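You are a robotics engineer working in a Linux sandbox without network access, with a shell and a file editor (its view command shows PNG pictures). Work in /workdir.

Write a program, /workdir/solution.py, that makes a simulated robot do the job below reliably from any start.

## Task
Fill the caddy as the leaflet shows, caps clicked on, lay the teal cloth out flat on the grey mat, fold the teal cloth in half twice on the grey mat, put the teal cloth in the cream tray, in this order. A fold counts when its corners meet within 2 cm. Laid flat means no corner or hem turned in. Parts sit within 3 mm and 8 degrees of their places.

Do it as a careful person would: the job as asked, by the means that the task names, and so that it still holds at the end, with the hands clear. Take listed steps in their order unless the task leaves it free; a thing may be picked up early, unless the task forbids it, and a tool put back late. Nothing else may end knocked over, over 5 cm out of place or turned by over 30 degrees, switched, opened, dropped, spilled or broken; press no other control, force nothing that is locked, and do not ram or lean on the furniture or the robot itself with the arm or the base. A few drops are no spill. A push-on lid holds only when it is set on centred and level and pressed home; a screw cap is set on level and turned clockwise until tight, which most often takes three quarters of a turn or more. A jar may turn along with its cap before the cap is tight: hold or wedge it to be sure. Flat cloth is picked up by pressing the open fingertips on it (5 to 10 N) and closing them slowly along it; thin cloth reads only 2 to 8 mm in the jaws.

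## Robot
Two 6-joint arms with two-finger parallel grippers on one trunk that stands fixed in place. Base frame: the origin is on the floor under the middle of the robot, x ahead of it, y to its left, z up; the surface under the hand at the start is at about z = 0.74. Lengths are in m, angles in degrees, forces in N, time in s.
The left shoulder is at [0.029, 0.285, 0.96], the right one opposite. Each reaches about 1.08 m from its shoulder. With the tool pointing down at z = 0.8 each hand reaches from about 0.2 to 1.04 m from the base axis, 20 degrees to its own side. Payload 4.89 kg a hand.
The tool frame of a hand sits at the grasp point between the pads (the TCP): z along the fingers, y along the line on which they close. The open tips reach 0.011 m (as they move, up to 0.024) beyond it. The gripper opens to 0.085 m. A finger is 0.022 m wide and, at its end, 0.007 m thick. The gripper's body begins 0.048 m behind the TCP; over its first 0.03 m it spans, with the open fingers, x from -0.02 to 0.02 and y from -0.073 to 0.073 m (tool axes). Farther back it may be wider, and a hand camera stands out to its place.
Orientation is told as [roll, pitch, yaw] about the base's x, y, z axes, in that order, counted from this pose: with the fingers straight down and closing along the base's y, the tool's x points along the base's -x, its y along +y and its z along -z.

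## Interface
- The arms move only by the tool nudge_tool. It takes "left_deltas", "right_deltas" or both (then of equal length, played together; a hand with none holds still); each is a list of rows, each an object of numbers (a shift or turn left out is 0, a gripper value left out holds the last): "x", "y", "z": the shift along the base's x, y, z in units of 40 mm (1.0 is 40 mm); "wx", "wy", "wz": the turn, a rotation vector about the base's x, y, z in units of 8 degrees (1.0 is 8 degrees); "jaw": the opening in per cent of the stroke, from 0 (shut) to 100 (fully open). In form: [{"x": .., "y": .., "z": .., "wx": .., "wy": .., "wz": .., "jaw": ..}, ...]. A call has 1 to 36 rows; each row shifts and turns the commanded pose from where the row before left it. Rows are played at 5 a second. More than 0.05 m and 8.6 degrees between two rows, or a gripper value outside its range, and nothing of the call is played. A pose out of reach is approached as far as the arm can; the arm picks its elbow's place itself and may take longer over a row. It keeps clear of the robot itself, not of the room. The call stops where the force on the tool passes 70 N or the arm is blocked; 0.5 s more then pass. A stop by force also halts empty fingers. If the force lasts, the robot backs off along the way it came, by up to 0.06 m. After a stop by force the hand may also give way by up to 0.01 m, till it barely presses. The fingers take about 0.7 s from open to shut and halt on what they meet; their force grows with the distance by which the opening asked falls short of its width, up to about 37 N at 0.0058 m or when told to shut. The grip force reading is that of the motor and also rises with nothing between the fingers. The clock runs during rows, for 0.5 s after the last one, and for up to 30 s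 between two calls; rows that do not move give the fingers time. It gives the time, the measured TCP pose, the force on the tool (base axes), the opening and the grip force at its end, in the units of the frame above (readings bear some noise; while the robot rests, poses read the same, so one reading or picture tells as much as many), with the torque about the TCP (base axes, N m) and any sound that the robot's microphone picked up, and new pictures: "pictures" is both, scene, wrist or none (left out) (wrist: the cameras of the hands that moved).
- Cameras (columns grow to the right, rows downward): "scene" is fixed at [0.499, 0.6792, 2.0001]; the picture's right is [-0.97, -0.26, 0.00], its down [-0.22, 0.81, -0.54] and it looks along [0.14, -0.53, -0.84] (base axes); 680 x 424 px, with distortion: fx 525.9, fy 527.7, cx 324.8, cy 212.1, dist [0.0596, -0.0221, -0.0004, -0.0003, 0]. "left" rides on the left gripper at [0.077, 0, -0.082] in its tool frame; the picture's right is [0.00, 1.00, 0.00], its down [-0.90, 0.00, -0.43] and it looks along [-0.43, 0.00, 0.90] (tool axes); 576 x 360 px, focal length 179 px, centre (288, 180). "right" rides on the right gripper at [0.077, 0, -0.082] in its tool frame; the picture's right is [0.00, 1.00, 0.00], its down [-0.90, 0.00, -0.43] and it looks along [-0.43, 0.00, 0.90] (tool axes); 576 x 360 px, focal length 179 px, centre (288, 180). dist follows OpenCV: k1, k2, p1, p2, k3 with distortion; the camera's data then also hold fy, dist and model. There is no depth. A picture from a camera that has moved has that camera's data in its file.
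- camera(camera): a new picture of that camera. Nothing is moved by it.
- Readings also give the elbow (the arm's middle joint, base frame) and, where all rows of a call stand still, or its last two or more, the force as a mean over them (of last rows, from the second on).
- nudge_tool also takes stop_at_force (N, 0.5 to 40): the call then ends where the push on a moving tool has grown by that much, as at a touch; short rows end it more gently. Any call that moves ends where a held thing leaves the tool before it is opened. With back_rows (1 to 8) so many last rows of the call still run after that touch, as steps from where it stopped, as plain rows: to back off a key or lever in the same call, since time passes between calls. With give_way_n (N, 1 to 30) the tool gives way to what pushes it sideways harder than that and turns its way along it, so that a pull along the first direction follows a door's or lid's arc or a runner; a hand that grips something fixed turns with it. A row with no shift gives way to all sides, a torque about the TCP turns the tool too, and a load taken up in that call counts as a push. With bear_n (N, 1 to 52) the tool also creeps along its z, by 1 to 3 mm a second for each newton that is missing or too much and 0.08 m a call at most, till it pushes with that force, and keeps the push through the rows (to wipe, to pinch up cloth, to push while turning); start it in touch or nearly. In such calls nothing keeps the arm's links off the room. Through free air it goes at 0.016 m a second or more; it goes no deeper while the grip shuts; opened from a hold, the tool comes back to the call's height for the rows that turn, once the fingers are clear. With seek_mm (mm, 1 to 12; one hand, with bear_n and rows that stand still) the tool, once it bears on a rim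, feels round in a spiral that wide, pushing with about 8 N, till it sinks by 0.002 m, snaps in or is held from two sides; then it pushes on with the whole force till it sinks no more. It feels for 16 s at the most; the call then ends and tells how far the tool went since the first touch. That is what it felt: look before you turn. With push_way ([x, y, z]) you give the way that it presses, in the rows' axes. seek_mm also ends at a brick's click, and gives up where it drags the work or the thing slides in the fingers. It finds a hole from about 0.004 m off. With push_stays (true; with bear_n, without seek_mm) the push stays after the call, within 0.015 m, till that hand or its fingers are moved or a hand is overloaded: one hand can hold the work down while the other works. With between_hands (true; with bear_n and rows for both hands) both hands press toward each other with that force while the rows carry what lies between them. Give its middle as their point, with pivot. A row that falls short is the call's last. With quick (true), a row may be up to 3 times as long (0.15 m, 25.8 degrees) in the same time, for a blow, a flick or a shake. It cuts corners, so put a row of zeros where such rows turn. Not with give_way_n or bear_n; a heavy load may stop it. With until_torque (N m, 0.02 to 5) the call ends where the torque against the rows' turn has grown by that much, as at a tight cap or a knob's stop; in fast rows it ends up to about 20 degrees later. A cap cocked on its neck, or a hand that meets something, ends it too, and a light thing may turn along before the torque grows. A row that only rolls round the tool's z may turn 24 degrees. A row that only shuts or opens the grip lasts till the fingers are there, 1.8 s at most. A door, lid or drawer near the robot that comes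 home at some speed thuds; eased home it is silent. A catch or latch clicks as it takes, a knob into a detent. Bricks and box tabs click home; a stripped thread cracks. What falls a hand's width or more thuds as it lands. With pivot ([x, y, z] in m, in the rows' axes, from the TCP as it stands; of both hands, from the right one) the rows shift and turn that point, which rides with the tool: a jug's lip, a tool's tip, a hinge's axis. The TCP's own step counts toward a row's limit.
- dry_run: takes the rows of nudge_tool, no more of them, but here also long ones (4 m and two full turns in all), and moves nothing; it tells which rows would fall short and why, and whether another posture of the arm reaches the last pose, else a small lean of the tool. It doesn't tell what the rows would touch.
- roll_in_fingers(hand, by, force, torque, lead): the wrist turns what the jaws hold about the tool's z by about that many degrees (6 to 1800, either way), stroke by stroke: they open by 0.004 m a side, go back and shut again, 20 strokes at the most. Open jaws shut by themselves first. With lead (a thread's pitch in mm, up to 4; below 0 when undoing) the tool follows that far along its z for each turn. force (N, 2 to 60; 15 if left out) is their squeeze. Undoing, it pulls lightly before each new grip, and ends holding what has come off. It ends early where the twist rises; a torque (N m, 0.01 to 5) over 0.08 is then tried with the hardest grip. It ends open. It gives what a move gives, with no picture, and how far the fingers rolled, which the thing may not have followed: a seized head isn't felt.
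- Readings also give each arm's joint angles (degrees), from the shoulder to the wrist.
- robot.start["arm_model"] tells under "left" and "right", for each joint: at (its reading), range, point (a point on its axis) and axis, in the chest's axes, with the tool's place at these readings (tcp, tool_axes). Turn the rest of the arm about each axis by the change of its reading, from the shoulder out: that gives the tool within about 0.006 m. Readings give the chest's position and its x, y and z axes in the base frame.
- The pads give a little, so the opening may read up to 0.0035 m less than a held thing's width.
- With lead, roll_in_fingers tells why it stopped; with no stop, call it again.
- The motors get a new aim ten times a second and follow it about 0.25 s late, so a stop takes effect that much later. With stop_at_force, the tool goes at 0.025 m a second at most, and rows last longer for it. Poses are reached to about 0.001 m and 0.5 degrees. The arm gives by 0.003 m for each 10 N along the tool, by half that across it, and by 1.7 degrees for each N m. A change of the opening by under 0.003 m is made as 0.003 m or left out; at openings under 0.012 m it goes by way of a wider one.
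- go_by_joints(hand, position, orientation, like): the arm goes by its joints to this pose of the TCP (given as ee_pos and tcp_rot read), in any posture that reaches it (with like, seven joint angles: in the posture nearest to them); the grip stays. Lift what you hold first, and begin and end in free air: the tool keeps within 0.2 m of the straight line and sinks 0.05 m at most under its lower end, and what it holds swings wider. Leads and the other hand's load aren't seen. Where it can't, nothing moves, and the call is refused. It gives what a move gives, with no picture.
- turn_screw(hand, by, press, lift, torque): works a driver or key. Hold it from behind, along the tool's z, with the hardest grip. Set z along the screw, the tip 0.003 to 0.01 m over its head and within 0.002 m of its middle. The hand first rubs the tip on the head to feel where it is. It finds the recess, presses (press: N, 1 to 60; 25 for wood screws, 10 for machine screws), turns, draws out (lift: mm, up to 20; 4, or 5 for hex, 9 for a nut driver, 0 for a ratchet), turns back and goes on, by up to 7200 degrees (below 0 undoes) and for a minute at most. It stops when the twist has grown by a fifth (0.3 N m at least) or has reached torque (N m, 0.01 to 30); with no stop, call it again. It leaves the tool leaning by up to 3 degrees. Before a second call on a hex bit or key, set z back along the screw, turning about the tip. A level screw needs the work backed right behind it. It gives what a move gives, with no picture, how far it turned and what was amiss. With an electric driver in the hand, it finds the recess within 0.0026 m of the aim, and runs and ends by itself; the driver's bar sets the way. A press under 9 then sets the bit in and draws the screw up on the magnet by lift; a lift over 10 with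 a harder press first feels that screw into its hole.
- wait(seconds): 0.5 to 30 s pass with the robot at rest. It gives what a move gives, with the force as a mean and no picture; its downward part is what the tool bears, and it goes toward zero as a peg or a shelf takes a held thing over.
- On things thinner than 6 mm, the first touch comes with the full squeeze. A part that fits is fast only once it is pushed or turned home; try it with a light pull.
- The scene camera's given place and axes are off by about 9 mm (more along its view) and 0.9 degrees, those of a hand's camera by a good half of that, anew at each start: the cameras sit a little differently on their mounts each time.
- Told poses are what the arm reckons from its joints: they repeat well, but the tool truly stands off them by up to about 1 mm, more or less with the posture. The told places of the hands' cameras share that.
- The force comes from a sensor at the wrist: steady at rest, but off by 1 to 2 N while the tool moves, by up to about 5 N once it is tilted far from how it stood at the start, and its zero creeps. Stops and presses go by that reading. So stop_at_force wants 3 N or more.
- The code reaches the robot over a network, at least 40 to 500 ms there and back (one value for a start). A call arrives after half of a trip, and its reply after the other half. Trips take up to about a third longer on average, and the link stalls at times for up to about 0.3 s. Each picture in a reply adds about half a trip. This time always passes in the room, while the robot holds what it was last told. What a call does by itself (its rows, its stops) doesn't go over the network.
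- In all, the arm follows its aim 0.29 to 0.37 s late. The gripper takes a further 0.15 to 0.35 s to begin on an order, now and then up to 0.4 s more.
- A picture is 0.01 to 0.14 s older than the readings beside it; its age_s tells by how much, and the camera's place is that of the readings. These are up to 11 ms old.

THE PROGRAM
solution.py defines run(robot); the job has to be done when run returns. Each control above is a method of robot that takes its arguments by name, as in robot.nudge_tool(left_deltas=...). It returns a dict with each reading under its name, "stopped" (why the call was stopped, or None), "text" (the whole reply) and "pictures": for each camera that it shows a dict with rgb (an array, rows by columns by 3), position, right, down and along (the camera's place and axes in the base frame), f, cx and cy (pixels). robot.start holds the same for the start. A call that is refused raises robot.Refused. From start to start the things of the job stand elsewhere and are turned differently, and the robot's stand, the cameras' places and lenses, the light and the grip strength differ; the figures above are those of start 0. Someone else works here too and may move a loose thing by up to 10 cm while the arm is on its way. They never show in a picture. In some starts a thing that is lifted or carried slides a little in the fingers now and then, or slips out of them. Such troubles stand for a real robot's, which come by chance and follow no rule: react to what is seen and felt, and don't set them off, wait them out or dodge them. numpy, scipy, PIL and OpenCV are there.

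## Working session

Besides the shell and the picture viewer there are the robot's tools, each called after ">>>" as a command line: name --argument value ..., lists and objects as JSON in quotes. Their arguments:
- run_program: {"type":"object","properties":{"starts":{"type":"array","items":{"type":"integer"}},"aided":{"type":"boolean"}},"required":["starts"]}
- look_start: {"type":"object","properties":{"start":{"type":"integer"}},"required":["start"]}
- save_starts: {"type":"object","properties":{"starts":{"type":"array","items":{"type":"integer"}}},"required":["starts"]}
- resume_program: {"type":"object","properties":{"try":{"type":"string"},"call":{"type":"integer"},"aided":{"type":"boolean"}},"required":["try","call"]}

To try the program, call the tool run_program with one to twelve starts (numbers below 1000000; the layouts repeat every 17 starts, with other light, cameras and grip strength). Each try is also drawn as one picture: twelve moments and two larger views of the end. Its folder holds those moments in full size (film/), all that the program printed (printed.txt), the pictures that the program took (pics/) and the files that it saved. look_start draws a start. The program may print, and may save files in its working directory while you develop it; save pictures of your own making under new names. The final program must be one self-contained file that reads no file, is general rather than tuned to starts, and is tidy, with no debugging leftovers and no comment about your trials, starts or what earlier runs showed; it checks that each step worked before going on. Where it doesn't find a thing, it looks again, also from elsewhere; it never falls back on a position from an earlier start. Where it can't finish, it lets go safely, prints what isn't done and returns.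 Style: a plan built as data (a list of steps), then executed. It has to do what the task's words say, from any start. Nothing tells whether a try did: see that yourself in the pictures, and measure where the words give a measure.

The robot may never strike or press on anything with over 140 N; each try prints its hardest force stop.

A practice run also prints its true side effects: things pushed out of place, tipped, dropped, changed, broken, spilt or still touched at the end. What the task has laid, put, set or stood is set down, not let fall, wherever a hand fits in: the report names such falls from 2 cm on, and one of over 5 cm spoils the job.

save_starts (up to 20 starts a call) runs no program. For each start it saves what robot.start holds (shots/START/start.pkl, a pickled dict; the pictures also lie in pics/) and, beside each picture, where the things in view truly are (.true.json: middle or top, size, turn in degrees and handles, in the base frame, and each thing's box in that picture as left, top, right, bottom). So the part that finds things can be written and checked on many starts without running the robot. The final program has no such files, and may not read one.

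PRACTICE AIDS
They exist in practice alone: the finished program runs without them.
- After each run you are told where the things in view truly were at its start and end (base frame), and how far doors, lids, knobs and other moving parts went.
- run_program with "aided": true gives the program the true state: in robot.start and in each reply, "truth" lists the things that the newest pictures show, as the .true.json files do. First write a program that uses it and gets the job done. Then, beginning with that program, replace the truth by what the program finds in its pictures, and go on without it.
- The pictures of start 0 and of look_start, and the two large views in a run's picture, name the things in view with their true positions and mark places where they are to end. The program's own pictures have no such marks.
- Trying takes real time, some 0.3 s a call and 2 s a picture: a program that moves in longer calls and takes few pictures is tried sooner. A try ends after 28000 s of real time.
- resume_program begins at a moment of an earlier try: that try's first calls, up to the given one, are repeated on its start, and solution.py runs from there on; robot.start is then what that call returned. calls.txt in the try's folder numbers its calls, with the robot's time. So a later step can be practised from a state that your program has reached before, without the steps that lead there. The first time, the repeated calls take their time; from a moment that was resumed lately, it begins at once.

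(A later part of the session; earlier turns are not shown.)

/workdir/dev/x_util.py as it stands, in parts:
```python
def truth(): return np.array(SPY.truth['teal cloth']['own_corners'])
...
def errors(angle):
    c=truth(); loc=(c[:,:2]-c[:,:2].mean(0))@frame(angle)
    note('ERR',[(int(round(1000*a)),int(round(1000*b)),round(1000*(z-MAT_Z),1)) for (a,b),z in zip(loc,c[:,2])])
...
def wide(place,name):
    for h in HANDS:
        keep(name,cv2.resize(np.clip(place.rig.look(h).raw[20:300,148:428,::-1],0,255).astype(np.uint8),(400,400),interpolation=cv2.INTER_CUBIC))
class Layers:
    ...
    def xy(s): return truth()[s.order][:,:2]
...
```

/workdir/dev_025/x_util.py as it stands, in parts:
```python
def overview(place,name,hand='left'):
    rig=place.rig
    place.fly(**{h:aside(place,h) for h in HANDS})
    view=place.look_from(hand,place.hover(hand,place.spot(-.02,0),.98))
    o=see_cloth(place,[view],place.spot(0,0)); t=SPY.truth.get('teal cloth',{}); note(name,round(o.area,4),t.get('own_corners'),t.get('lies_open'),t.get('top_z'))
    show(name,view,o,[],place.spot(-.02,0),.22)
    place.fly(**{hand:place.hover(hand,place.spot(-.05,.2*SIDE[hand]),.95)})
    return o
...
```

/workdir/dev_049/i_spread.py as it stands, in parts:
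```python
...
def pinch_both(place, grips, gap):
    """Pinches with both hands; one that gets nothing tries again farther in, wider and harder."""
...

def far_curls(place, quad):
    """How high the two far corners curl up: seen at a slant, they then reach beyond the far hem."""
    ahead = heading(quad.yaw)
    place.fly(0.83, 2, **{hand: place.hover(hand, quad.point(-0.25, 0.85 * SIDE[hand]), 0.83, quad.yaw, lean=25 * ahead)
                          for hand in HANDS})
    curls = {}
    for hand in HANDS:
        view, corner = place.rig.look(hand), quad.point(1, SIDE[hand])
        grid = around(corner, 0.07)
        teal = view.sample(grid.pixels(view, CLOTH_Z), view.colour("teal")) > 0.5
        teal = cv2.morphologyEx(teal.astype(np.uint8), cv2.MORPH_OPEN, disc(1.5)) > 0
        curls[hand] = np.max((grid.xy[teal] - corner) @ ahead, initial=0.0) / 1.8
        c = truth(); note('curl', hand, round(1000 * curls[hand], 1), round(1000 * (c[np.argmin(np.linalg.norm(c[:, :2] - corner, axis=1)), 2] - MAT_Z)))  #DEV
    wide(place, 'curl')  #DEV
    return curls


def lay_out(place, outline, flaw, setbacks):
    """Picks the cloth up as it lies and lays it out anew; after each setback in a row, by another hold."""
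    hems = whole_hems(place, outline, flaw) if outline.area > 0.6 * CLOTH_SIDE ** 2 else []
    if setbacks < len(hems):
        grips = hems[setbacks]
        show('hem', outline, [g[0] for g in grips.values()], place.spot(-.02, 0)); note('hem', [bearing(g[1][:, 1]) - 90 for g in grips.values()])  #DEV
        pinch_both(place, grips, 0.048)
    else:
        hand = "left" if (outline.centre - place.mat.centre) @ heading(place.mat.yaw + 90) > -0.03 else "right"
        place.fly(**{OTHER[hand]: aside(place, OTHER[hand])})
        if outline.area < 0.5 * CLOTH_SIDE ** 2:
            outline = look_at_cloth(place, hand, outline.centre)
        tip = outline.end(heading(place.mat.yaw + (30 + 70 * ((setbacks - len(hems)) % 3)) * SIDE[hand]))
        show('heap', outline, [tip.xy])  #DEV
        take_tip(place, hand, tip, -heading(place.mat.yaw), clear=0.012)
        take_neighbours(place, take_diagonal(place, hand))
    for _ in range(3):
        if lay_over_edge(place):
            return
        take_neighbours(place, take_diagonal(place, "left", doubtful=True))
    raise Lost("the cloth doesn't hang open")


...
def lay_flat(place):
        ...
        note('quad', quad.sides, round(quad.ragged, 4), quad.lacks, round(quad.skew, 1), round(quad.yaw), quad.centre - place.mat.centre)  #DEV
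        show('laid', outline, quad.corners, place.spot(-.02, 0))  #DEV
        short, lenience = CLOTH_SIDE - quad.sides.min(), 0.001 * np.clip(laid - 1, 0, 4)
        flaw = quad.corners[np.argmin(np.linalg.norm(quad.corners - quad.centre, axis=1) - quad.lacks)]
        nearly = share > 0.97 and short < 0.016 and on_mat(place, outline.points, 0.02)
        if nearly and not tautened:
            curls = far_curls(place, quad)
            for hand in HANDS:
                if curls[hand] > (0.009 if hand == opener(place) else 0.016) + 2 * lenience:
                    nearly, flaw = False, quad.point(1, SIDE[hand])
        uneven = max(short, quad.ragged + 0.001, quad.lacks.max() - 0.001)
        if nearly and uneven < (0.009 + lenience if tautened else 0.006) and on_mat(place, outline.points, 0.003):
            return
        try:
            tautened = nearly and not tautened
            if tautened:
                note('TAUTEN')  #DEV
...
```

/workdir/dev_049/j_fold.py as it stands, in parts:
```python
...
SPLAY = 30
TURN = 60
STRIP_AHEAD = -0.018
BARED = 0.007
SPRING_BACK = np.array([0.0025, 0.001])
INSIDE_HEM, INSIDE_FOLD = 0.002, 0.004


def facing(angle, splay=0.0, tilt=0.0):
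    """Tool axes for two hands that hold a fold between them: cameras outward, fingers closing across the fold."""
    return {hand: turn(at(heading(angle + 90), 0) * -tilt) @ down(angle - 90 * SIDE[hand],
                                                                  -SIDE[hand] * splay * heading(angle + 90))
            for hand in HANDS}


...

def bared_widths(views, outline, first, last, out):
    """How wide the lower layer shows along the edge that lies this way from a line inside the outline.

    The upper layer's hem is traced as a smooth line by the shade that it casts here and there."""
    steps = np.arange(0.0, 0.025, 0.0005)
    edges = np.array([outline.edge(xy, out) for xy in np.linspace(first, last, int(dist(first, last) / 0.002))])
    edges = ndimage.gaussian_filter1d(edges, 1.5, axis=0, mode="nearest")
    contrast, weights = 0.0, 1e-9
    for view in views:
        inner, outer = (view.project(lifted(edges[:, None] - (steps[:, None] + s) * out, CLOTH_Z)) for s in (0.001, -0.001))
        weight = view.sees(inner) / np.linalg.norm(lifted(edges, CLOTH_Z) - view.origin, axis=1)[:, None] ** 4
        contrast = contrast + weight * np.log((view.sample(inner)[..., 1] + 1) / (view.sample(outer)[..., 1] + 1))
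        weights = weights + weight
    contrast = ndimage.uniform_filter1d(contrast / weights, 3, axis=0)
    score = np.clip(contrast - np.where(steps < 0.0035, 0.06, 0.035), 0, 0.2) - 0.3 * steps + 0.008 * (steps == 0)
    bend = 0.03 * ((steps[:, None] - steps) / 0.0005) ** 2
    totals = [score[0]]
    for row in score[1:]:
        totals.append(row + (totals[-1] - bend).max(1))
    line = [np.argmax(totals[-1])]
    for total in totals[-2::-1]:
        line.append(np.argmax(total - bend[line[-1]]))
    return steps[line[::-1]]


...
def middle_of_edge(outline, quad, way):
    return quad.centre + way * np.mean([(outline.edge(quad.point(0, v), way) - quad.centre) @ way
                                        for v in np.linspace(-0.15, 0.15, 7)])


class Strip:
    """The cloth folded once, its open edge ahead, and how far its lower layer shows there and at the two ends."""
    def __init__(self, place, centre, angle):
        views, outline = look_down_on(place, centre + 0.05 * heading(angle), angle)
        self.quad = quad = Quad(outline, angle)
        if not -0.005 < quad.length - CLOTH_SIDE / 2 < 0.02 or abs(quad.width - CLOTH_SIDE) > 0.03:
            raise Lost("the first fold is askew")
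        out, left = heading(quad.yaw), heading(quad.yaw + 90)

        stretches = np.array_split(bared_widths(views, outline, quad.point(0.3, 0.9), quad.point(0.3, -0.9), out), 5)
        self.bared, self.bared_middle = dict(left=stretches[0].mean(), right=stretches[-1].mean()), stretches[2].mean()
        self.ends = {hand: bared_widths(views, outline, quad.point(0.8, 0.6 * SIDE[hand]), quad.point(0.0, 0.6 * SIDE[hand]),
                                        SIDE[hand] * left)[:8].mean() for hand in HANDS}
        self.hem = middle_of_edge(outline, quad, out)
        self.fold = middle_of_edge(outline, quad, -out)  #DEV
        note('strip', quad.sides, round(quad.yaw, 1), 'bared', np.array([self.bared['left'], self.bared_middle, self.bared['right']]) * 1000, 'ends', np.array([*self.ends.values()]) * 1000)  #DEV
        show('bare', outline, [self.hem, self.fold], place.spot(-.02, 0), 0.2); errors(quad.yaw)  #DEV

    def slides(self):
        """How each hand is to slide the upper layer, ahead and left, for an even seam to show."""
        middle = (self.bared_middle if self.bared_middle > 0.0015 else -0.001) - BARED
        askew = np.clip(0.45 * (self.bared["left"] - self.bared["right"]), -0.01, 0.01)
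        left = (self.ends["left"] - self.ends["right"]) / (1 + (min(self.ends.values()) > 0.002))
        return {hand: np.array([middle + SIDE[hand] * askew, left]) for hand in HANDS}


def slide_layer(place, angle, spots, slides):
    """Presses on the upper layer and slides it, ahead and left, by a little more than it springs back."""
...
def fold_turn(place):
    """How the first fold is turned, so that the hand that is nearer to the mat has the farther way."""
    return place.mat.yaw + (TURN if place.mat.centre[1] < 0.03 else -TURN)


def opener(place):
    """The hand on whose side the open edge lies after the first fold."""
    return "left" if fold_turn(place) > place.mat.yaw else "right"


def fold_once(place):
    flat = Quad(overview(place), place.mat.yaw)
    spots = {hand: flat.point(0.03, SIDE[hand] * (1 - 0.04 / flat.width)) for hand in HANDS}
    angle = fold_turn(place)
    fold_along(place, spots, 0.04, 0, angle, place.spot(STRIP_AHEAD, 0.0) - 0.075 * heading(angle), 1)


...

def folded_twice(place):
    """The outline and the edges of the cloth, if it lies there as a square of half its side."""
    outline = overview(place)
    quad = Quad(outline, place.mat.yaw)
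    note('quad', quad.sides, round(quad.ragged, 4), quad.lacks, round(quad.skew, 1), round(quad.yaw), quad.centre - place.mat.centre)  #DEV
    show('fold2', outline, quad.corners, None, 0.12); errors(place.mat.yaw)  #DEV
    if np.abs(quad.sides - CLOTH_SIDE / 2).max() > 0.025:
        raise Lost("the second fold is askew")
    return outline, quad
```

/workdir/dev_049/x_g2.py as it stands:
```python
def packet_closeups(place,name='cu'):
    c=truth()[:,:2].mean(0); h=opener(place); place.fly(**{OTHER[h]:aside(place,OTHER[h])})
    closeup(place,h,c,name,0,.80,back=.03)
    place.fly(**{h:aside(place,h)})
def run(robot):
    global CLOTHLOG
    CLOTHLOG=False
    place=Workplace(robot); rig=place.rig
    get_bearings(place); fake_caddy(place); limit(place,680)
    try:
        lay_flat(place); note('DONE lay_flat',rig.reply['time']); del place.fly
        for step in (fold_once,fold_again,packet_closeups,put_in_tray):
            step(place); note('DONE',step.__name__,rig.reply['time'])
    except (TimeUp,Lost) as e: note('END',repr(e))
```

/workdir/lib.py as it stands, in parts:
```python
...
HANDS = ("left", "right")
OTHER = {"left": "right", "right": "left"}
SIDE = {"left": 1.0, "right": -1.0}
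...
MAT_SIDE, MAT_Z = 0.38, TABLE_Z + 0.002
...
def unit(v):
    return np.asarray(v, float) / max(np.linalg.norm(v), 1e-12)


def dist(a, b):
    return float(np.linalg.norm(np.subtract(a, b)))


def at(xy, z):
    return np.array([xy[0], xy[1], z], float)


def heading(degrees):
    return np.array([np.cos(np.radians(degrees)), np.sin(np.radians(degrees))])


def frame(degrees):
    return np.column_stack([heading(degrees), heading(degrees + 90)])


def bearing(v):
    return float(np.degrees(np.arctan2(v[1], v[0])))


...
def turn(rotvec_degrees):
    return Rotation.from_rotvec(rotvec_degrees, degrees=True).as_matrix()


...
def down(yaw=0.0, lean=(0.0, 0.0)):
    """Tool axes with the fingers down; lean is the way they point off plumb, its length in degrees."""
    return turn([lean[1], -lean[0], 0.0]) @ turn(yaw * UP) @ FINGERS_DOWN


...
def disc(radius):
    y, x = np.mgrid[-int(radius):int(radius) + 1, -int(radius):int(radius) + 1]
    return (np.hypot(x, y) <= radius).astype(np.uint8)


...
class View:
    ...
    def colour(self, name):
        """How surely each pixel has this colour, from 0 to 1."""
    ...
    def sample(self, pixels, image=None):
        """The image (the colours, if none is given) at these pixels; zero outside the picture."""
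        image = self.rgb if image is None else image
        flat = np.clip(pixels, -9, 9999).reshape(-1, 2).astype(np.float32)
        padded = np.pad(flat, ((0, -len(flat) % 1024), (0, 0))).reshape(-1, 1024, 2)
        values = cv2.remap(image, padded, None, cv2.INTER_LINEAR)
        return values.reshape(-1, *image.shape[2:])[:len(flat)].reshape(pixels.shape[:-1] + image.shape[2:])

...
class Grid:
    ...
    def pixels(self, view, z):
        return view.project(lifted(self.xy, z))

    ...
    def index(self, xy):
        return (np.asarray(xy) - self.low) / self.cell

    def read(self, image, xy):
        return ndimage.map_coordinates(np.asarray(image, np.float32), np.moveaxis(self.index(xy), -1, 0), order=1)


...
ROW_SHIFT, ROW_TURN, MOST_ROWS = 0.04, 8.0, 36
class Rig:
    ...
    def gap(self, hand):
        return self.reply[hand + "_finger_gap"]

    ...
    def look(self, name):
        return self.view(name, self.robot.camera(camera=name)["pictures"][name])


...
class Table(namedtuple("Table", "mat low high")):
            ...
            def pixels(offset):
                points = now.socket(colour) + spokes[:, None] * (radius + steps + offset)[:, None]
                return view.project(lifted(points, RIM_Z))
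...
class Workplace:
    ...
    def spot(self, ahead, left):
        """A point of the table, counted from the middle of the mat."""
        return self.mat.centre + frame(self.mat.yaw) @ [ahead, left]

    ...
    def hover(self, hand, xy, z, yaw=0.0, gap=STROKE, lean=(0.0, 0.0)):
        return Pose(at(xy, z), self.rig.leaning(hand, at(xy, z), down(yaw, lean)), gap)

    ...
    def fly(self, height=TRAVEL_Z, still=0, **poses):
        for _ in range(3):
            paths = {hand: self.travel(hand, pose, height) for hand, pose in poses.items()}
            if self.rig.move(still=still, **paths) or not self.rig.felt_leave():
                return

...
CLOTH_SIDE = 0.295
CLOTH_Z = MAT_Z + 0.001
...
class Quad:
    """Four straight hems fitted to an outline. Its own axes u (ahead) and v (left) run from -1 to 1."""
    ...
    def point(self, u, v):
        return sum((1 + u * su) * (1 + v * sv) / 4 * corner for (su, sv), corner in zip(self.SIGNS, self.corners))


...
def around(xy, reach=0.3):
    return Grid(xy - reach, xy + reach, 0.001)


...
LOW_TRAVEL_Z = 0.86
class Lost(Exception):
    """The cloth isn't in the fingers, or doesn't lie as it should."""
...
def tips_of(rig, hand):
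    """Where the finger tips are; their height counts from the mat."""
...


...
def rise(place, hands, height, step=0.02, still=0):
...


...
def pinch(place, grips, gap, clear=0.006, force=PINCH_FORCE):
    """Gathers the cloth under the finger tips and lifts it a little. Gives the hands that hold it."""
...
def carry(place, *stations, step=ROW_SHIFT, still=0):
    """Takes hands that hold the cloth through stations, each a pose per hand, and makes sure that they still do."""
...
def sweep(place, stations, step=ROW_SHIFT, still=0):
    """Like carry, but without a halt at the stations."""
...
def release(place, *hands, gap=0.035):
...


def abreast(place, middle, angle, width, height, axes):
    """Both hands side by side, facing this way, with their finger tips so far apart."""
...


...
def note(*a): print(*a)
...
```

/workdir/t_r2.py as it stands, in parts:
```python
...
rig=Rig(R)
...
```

```bash
cd /workdir && cat dev/d_parts.py; grep -ho "^def [a-zA-Z_0-9]*\|^class [A-Za-z]*\|^[A-Z_, ]* =" dev/[a-m]_*.py | sort | uniq -d; cat t_curl3.py | head -50
```

```text
# ---------------------------------------------------------------- finding the caddy and its parts

# A part is round. Its bands run from the top down, in mm: (colour, upper height, radius, lower height, radius).
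# grip is the height at which the finger tips take it, socket the colour of its place in the caddy,
# and match how well its drawing must fit there to tell it from the empty place.
Part = namedtuple("Part", "name socket match radius height grip bands")


def part(name, socket, match, grip, *bands):
    return Part(name, socket, match, max(max(b[2], b[4]) for b in bands) / 1000, bands[0][1] / 1000, grip / 1000, bands)


def bottle(name, colour, radius, height):
    return part(name, colour, 0.68, height - 38, ("pale", height, 7, height - 13, 7),
                (colour, height - 13, radius - 3, height - 15.5, radius), (colour, height - 15.5, radius, 36, radius),
                ("pale", 36, radius, 15, radius), (colour, 15, radius, 0, radius))


def cap(colour, radius):
    return part(colour + " cap", colour, 0.82, 4, (colour, 20, radius, 0, radius))


BOTTLES = {"green": bottle("lens polish bottle", "green", 13, 65), "red": bottle("alcohol bottle", "red", 15, 73),
           "blue": bottle("screen spray bottle", "blue", 17, 83)}
CAPS = {"green": cap("green", 11), "red": cap("red", 13), "blue": cap("blue", 15)}
TOOLS = [
    part("putty pot", "pale", 0.77, 22, ("pale", 42, 16, 35, 16), ("pale", 35, 16, 32, 19), ("pale", 32, 19, 0, 19)),
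    part("air blower", "orange", 0.85, 23, (None, 82, 2, 54, 4), ("orange", 54, 11, 40, 21), ("orange", 40, 21, 0, 21)),
    part("swab tube", "yellow", 0.55, 28, ("pale", 54, 11.5, 47, 11.5), ("yellow", 47, 11.5, 44, 14),
         ("yellow", 44, 14, 37, 14), ("pale", 37, 14, 16, 14), ("yellow", 16, 14, 0, 14)),
    part("lens brush", "purple", 0.72, 24, (None, 69, 8, 62, 10), (None, 62, 10, 41, 8), ("purple", 41, 9.5, 38.5, 11),
         ("purple", 38.5, 11, 0, 11))]
PARTS = [*BOTTLES.values(), *CAPS.values(), *TOOLS]

# Sockets by colour: the place in the caddy's own axes and the radius of the coloured rim.
SOCKETS = {"pale": (-0.028, -0.079, 0.0225), "purple": (-0.028, -0.027, 0.0145), "orange": (-0.028, 0.027, 0.0245),
           "yellow": (-0.028, 0.081, 0.0175), "green": (0.028, -0.06, 0.0165), "red": (0.028, 0.0, 0.0185),
           "blue": (0.028, 0.06, 0.0205)}
CADDY_HALF = np.array([0.058, 0.108])
RIM_Z, SOCKET_FLOOR_Z = TABLE_Z + 0.02, TABLE_Z + 0.0045


class Caddy(namedtuple("Caddy", "centre yaw")):
    def socket(self, colour):
        x, y, _ = SOCKETS[colour]
        return self.centre + x * heading(self.yaw) + y * heading(self.yaw + 90)

    def covers(self, xy, margin=0.0):
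        local = (xy - self.centre) @ frame(self.yaw)
        return np.all(np.abs(local) < CADDY_HALF + margin, -1)


def overhead(views, grid, colour, z, favour=0):
    """A colour's likeness on the level z, averaged over the views that see each cell; favour is that of near ones."""
    total, count = 0.0, 0.0
    for view in views:
        pixels = grid.pixels(view, z)
        weight = view.sees(pixels) / np.linalg.norm(lifted(grid.xy, z) - view.origin, axis=-1) ** favour
        total, count = total + view.sample(pixels, view.colour(colour)) * weight, count + weight
    return (total / np.maximum(count, 1e-9)).astype(np.float32)


def ring_mean(image, grid, inner, outer):
    reach = int(outer / grid.cell) + 1
    radius = np.hypot(*np.mgrid[-reach:reach + 1, -reach:reach + 1]) * grid.cell
    kernel = ((radius >= inner) & (radius <= outer)).astype(np.float32)
    return cv2.filter2D(image, -1, kernel / kernel.sum(), borderType=cv2.BORDER_CONSTANT)


def find_table(views, mat):
    """The outline of the table top: the rectangle around the wood that joins the mat."""
    grid = Grid(mat.centre - [0.6, 1.0], mat.centre + [0.6, 1.0], 0.005)
    wood = cv2.morphologyEx((overhead(views, grid, "wood", TABLE_Z) > 0.5).astype(np.uint8), cv2.MORPH_OPEN, disc(2))
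    labels, _ = ndimage.label(wood | (np.abs(grid.xy - mat.centre).max(-1) < MAT_SIDE / 2 + 0.02))
    top = (labels == labels[tuple(grid.index(mat.centre).astype(int))]) & (wood > 0)
    local = (grid.xy[top] - mat.centre) @ frame(mat.yaw)
    return Table(mat, *np.percentile(local, [0.2, 99.8], axis=0))


class Table(namedtuple("Table", "mat low high")):
    def covers(self, xy, margin=0.0):
        local = (xy - self.mat.centre) @ frame(self.mat.yaw)
        return np.all((local > self.low - margin) & (local < self.high + margin), -1)


def find_caddy(views, grid):
    """The caddy, roughly: where the rims of all colours stand in their pattern."""
    rims = {}
    for colour, (_, _, radius) in SOCKETS.items():
        image = overhead(views, grid, colour, RIM_Z)
        rims[colour] = (ring_mean(image, grid, radius - 0.003, radius + 0.002)
                        - ring_mean(image, grid, radius + 0.004, radius + 0.008))
    found = []
    for yaw in np.arange(-180, 180, 3.0):
        origin = Caddy(np.zeros(2), yaw)
        score = sum(ndimage.shift(rim, -np.round(origin.socket(colour) / grid.cell), order=0)
                    for colour, rim in rims.items()) / len(rims)
        found.append((score.max(), yaw, grid.best(score)))
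    score, yaw, centre = max(found, key=lambda f: f[0])
    find_caddy.score = score  #DEV
    return Caddy(centre, yaw) if score > 0.13 else None


def fit_caddy(view, caddy):
    """The caddy's exact place from the rims in a close view; None if they aren't about where they were."""
    angles = np.arange(0, 360, 7.5)
    spokes = np.column_stack([np.cos(np.radians(angles)), np.sin(np.radians(angles))])
    bright = view.rgb.max(2)
    values = np.r_[caddy.centre, caddy.yaw]
    for reach, tolerance in ((0.007, 0.0015), (0.003, 0.0005), (0.0025, 0.0003)):
        now, steps, marks = Caddy(values[:2], values[2]), np.linspace(-reach, reach, 29), {}
        for colour, (_, _, radius) in SOCKETS.items():
            def pixels(offset):
                points = now.socket(colour) + spokes[:, None] * (radius + steps + offset)[:, None]
                return view.project(lifted(points, RIM_Z))
            middle = pixels(0)
            ridge = view.sample(middle, bright) - np.maximum(*(view.sample(pixels(o), bright) for o in (-0.003, 0.003)))
            ridge = ridge * (view.sample(middle, view.colour(colour)) > 0.3) * view.sees(middle)
            weight = np.clip(ridge - 0.5 * ridge.max(1, keepdims=True), 0, None) + 1e-9
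            points = now.socket(colour) + spokes * (radius + weight @ steps / weight.sum(1))[:, None]
            marks[colour] = points[ridge.max(1) > 15]

        def misfit(v):
            return np.concatenate([np.linalg.norm(points - Caddy(v[:2], v[2]).socket(colour), axis=1) - SOCKETS[colour][2]
                                   for colour, points in marks.items()])

        if sum(map(len, marks.values())) < 40:
            return None
        fit = least_squares(misfit, values, loss="cauchy", f_scale=tolerance, x_scale=[0.001, 0.001, 1])
        values = fit.x
    fit_caddy.fit = fit; fit_caddy.marks = marks  #DEV
    return Caddy(values[:2], values[2]) if np.sum(np.abs(fit.fun) < 0.0007) >= 45 else None


def draw_part(view, thing, foot):
    """How the part would look standing there: the picture's window, its colours in it, and the rim around it."""
    box = np.array(np.meshgrid([-1, 1], [-1, 1], [0, 1])).reshape(3, -1).T
    corners = view.project(foot + box * [thing.radius + 0.007, thing.radius + 0.007, thing.height])
    low, high = np.floor(corners.min(0)).astype(int), np.ceil(corners.max(0)).astype(int)
    if np.any(high - low > 260):
        return None
    fine = (np.stack(np.meshgrid(np.arange(2 * (high[0] - low[0])), np.arange(2 * (high[1] - low[1]))), -1) - 0.5) / 2
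    rays = view.rays(low + fine)
    slope = (rays[..., :2] / np.minimum(rays[..., 2:], -1e-3)).astype(np.float32)
    free, nearest, layers = np.ones(fine.shape[:2], bool), np.inf, {}
    for colour, top, top_radius, bottom, bottom_radius in thing.bands:
        gap = np.inf
        for share in np.linspace(0, 1, int(top - bottom) // 2 + 2):
            z = foot[2] + (top + share * (bottom - top)) / 1000
            offset = slope * np.float32(z - view.origin[2]) + (view.origin[:2] - foot[:2]).astype(np.float32)
            gap = np.minimum(gap, np.hypot(offset[..., 0], offset[..., 1])
                             - np.float32(top_radius + share * (bottom_radius - top_radius)) / 1000)
        if colour:
            layers[colour] = layers.get(colour, False) | (free & (gap < 0))
        free, nearest = free & (gap >= 0), np.minimum(nearest, gap)

    def shrink(mask):
        return cv2.resize(mask.astype(np.float32), tuple(high - low), interpolation=cv2.INTER_AREA)

    return low, {colour: shrink(mask) for colour, mask in layers.items()}, shrink(nearest < 0.005)


def match_part(view, thing, foot, reach):
    """Shifts the part's drawing by up to reach pixels to where it fits best: the new foot and the fit, 0 to 1."""
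    drawn = draw_part(view, thing, foot)
    if drawn is None:
        return foot, None
    low, layers, near = drawn
    window = np.stack(np.meshgrid(np.arange(-reach, near.shape[1] + reach), np.arange(-reach, near.shape[0] + reach)), -1)
    seen = view.sample(window + low, view.clear)
    body = sum(layers.values())
    if body.sum() < 12 or cv2.matchTemplate(seen, body, cv2.TM_CCORR)[reach, reach] < 0.6 * body.sum():
        return foot, None
    score, weights = 0.0, 0.0
    for colour, layer in layers.items():
        image = view.sample(window + low, view.colour(colour)) * seen
        region = near if colour != "pale" or len(layers) == 1 else body
        weight = np.sqrt(layer.sum()) * (0.7 if colour == "pale" else 1.0)
        both = cv2.matchTemplate(image, layer, cv2.TM_CCORR)
        either = cv2.matchTemplate(image, region, cv2.TM_CCORR) + cv2.matchTemplate(seen, layer, cv2.TM_CCORR)
        score, weights = score + weight * 2 * both / (either + 1), weights + weight
    score = score / weights
    if list(layers) == ["pale"]:
        outline = cv2.morphologyEx(body, cv2.MORPH_GRADIENT, disc(1))
        edges = view.sample(window + low, view.colour("edge"))
        score = score * (0.3 + 0.7 * cv2.matchTemplate(edges, outline, cv2.TM_CCORR) / outline.sum())
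    row, column = np.unravel_index(np.argmax(score), score.shape)
    shift = np.array([column, row], float) - reach
    for axis, line, k in ((0, score[row], column), (1, score[:, column], row)):
        if 0 < k < 2 * reach:
            shift[axis] += 0.5 * (line[k - 1] - line[k + 1]) / min(line[k - 1] - 2 * line[k] + line[k + 1], -1e-9)
    level = foot + 0.7 * thing.height * UP
    return at(view.on_plane(view.project(level) + shift, level[2]), foot[2]), float(score.max())


def fit_part(view, thing, foot, reach=8):
    for pixels in (reach, 2, 1):
        foot, quality = match_part(view, thing, foot, pixels)
        if quality is None:
            return foot, 0.0
    return foot, quality


def find_part(views, grid, thing, allowed):
    """The place, among the allowed cells, that looks most like the part standing on the table, and how much so."""
    coloured = [band for band in thing.bands if band[0]]
    score = 0.0
    for colour in dict.fromkeys(band[0] for band in coloured):
        _, top, _, _, radius = next(band for band in coloured if band[0] == colour)
        image = overhead(views, grid, colour, TABLE_Z + top / 1000)
        score = score + (ring_mean(image, grid, 0, radius / 1000)
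                         - 0.7 * ring_mean(image, grid, radius / 1000 + 0.004, radius / 1000 + 0.01))
    score, found = score * allowed, []
    for _ in range(4):
        xy = grid.best(score)
        score[np.linalg.norm(grid.xy - xy, axis=-1) < 0.015] = 0
        fits = [fit for fit in (match_part(view, thing, at(xy, TABLE_Z), 3) for view in views) if fit[1] is not None]
        if fits:
            quality = np.array([q for _, q in fits])
            found.append((quality.sum() / (len(fits) + 0.15), np.median([foot[:2] for foot, _ in fits], 0)))
    return max(found, key=lambda f: f[0])[::-1] if found else (None, 0.0)


def look_down_on
import pickle; from lib import *
rows=[]
for d,n,views,mat,c in pickle.load(open('/tmp/curl.pkl','rb')):
    o=see_cloth(views,around(c[:,:2].mean(0),.22)); q=Quad(o,mat.yaw)
    os_=[see_cloth([v],around(o.centre,.22)) for v in views]; qs=[Quad(x,mat.yaw) for x in os_]
    for k in (0,3):
        corner=q.corners[k]; out=unit(corner-q.centre); z=c[np.argmin(np.linalg.norm(c[:,:2]-corner,axis=1)),2]-MAT_Z
        f=[((x.points-y.corners[k])@out).max() for x,y in zip(os_,qs)]
        side=heading(mat.yaw+(90 if k==0 else -90))
        g=Grid(corner-.04,corner+.04,.0005); a=[]; 
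        for v in views:
            m=v.sample(g.pixels(v,CLOTH_Z),v.colour('teal'))
            w=np.clip(1+((g.xy-corner)@out)/.025,0,1)
            a.append((m*(w>0)).sum()*.25)
        p=[((x.points-corner)@out).max() for x in os_]
        if k==3: f=f[::-1]; a=a[::-1]; p=p[::-1]
        rows.append((z*1000,(f[1]-f[0])*1000,(p[1]-p[0])*1000,a[1]-a[0],f[1]*1000,d,n))
a=np.array([r[:5] for r in rows])
for lo,hi in ((0,3),(3,7),(7,11),(11,15),(15,19),(19,40)):
    s=a[(a[:,0]>=lo)&(a[:,0]<hi)]; print(lo,hi,len(s),' | '.join('%.1f±%.1f [%.1f %.1f]'%(s[:,j].mean(),s[:,j].std(),s[:,j].min(),s[:,j].max()) for j in range(1,5)))
```

```bash
cd /workdir && cp -r dev dev_050 && python3 - <<'E'
import re
p='dev/j_fold.py'; s=open(p).read()
s=s.replace('''TURN = 60
''','''TURN = 72
''')
s=s.replace('''INSIDE_HEM, INSIDE_FOLD = 0.002, 0.004
''','''INSIDE_HEM, INSIDE_FOLD = 0.0115, 0.003
TWO_LAYERS = (0.0024, 0.0065)
''')
a=s.index('def facing('); b=s.index('def bared_widths')
s=s[:a]+'''def facing(angle, splayed=None, tilt=0.0):
    """Tool axes for two hands that hold a fold between them: cameras outward, fingers closing across the fold.

    A splayed hand leans outward, to make room for the other one."""
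    left = heading(angle + 90)
    return {hand: turn(at(left, 0) * -tilt) @ down(angle - 90 * SIDE[hand], -SIDE[hand] * SPLAY * (hand == splayed) * left)
            for hand in HANDS}


def fold_grips(place, spots, splayed=None):
    """Brings both hands over the line between two spots, and gives their grips there."""
    angle = bearing(spots["left"] - spots["right"]) - 90
    place.fly(LOW_TRAVEL_Z, **abreast(place, sum(spots.values()) / 2, angle, 0.26, 0.11, facing(angle, splayed)))
    return {hand: (spots[hand], axes) for hand, axes in facing(angle, splayed).items()}


def hang_doubled(place, spots, goal, angle, splayed=None):
    """Lifts the cloth that is pinched at two spots, and takes it to over the goal, facing this way."""
    middle, width = sum(spots.values()) / 2, dist(*spots.values())
    first = bearing(spots["left"] - spots["right"]) - 90
    carry(place, *(abreast(place, middle + share * (goal - middle), first + share * (angle - first), width, height,
                           facing(first + share * (angle - first), splayed))
                   for share, height in ((0.0, 0.165), (0.5, 0.16), (1.0, 0.16))), step=0.02, still=1)


def lay_doubled(place, width, end, angle, trailing, splayed=None):
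    """Lays down what hangs doubled, with its fold at the end given: ahead of that if trailing is 1, behind it if -1."""
    low, tilt = (0.013, 15) if splayed else (0.008, 30)
    way_down = ((RUN_UP, 0.14, 0), (0.125, 0.105, 0), (0.035, 0.03, tilt - 10), (0.02, low, tilt), (0.0, low, tilt))
    stations = [abreast(place, end + trailing * away * heading(angle), angle, width, height,
                        facing(angle, splayed, trailing * lean)) for away, height, lean in way_down]
    sweep(place, stations[:3], step=0.015)
    sweep(place, stations[3:], step=0.008, still=1)
    release(place, *HANDS, gap=0.026)


'''+s[b:]
s=s.replace('STRIP_AHEAD = -0.018\n','RUN_UP = 0.19\n')
s=s.replace('look_down_on','look_along')
a=s.index('def fold_once(')
s=s[:a]+'''def strip_spot(place):
    """Where the cloth is to lie after the first fold: on a far mat, toward the left hand, which has to reach round it."""
    return place.spot(-0.018, np.clip(place.mat.centre[0] - 0.83, 0.0, 0.05) * (opener(place) == "left"))


def fold_once(place):
    flat = Quad(overview(place), place.mat.yaw)
    spots = {hand: flat.point(0.03, SIDE[hand] * (1 - 0.04 / flat.width)) for hand in HANDS}
    angle = fold_turn(place)
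    end = strip_spot(place) - CLOTH_SIDE / 4 * heading(angle)
    pinch_both(place, fold_grips(place, spots), 0.04)
    hang_doubled(place, spots, end + RUN_UP * heading(angle), angle)
    lay_doubled(place, dist(*spots.values()), end, angle, 1)


def line_up_layers(place):
    """Slides the upper layer square on the lower one. A seam of that stays bare, since a pinch takes only the layers
    that the finger tips lie on."""
    strip = Strip(place, strip_spot(place), fold_turn(place))
    for count in range(6):
        slides, quad = strip.slides(), strip.quad
        if -0.001 < strip.seam - BARED < 0.002 and (count > 2 or np.abs([*slides.values()]).max() < 0.003):
            return strip
        note('slides', slides)  #DEV
        spots = {hand: quad.point(0.2, 0) + SIDE[hand] * 0.1 * heading(quad.yaw + 90) for hand in HANDS}
        slide_layer(place, quad.yaw, spots, slides)
        strip = Strip(place, quad.centre, quad.yaw)
    raise Lost("the layers don't slide on each other")


def fold_again(place):
    strip = line_up_layers(place)
    quad, splayed, angle = strip.quad, opener(place), place.mat.yaw
    out = heading(quad.yaw)
    fold = middle_of_edge(look_along(place, quad.centre - 0.05 * out, quad.yaw)[1], quad, -out)
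    note('foldedge', round(1000 * (fold - strip.fold) @ out, 1), round(1000 * dist(fold, strip.hem), 1))  #DEV
    spots = {hand: strip.hem - INSIDE_HEM * out if hand == splayed else fold + INSIDE_FOLD * out for hand in HANDS}
    end = place.spot(np.clip(0.87 - place.mat.centre[0], 0.0, 0.04), 0.0)
    if len(pinch(place, fold_grips(place, spots, splayed), 0.046)) < 2:
        raise Lost("the doubled cloth can't be pinched up")
    wide(place, 'f2')  #DEV
    hang_doubled(place, spots, end - RUN_UP * heading(angle), angle, splayed)
    wide(place, 'f2'); errors(angle); note('HANG', place.rig.gap(splayed), place.rig.gap(OTHER[splayed]), np.round(1000 * (truth()[:, :2] - tips_of(place.rig, splayed)[:2]) @ frame(angle)).astype(int).tolist())  #DEV
    lay_doubled(place, dist(*spots.values()), end, angle, -1, splayed)
    folded_twice(place)


'''+s[s.index('def folded_twice('):]
s=s.replace('''        self.bared, self.bared_middle = dict(left=stretches[0].mean(), right=stretches[-1].mean()), stretches[2].mean()
''','''        self.bared = dict(left=stretches[0].mean(), right=stretches[-1].mean())
        self.seam = min(stretches[2].mean(), stretches[2].mean() / 2 + sum(self.bared.values()) / 4)
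''')
s=s.replace("self.bared_middle, self.bared['right']","stretches[2].mean(), self.bared['right']")
s=s.replace("(self.bared_middle if self.bared_middle > 0.0015 else -0.001)","(self.seam if self.seam > 0.0015 else -0.001)")
open(p,'w').write(s)

p='dev/i_spread.py'; s=open(p).read()
a=s.index('def far_curls('); b=s.index('def lay_out(')
s=s[:a]+'''def far_curls(place, quad):
    """How high the two far corners curl up, from how much farther they seem to reach in a flat view than in a steep one."""
    ahead, sights = heading(quad.yaw), {hand: [] for hand in HANDS}
    for behind, z, lean in ((0.02, 0.85, 0), (0.11, 0.79, 25)):
        place.fly(z, 2, **{hand: place.hover(hand, quad.point(1, 0.85 * SIDE[hand]) - behind * ahead, z, quad.yaw,
                                             lean=lean * ahead) for hand in HANDS})
        for hand in HANDS:
            view, corner = place.rig.look(hand), quad.point(1, SIDE[hand])
            grid, out = around(corner, 0.07), unit(corner - quad.centre)
            teal = view.sample(grid.pixels(view, CLOTH_Z), view.colour("teal")) > 0.5
            teal = cv2.morphologyEx(teal.astype(np.uint8), cv2.MORPH_OPEN, disc(1.5)) > 0
            tip = np.max((grid.xy[teal] - view.origin[:2]) @ out, initial=0.0)
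            sights[hand].append((tip + view.origin[:2] @ out, tip / (view.origin[2] - CLOTH_Z)))
        wide(place, 'curl')  #DEV
    rise(place, HANDS, 0.06, ROW_SHIFT)
    curls = {hand: (flat[0] - steep[0]) / max(flat[1] - steep[1], 0.5) for hand, (steep, flat) in sights.items()}
    for hand in HANDS: c = truth(); note('curl', hand, round(1000 * curls[hand], 1), round(1000 * (c[np.argmin(np.linalg.norm(c[:, :2] - quad.point(1, SIDE[hand]), axis=1)), 2] - MAT_Z)))  #DEV
    return curls


'''+s[b:]
s=s.replace("if curls[hand] > (0.009 if hand == opener(place) else 0.016) + 2 * lenience:","if curls[hand] > 0.011 + 2 * lenience:")
open(p,'w').write(s)
E
./mk.sh dev/x_util.py dev/x_g2.py && python3 undef.py; cat t_r2.py
```

```text
undefined set()
import pickle,numpy as np
from lib import *
class R: start=pickle.load(open('runs/050_start86/log.pkl','rb'))[2]
rig=Rig(R)
def margin(h,xy,ax,gap=.046,height=0):
    p=at(xy,MAT_Z+height)-tip_reach(gap)*ax[:,2]+0.011*abs(ax[2,0])*UP
    o=at(unit(p[:2]-rig.models[h].points[0,:2]),0)
    for d in np.arange(.1,-.2,-.005):
        if rig.reaches(h,p+d*o,ax) and rig.reaches(h,p+d*o+.03*UP,ax): return int(round(d*1000))
for m in [(.883,-.085),(.833,-.035),(.833,.015),(.833,.065),(.783,-.035),(.783,.015),(.783,.065)]:
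    m=np.array(m)
    for T,left in ((60,0),(60,.04),(50,.04),(40,.04),(70,.04)):
        sg=1 if m[1]<.03 else -1; a=sg*T; op='left' if sg>0 else 'right'; cl=OTHER[op]
        c=m+[-.018,sg*left]; first=a-90*sg
        print(m,T,left,[margin(op,c+.063*heading(a),facing(first,s)[op]) for s in (30,15)],margin(cl,c-.07*heading(a),facing(first,0)[cl]),end=' || ')
    print()
```

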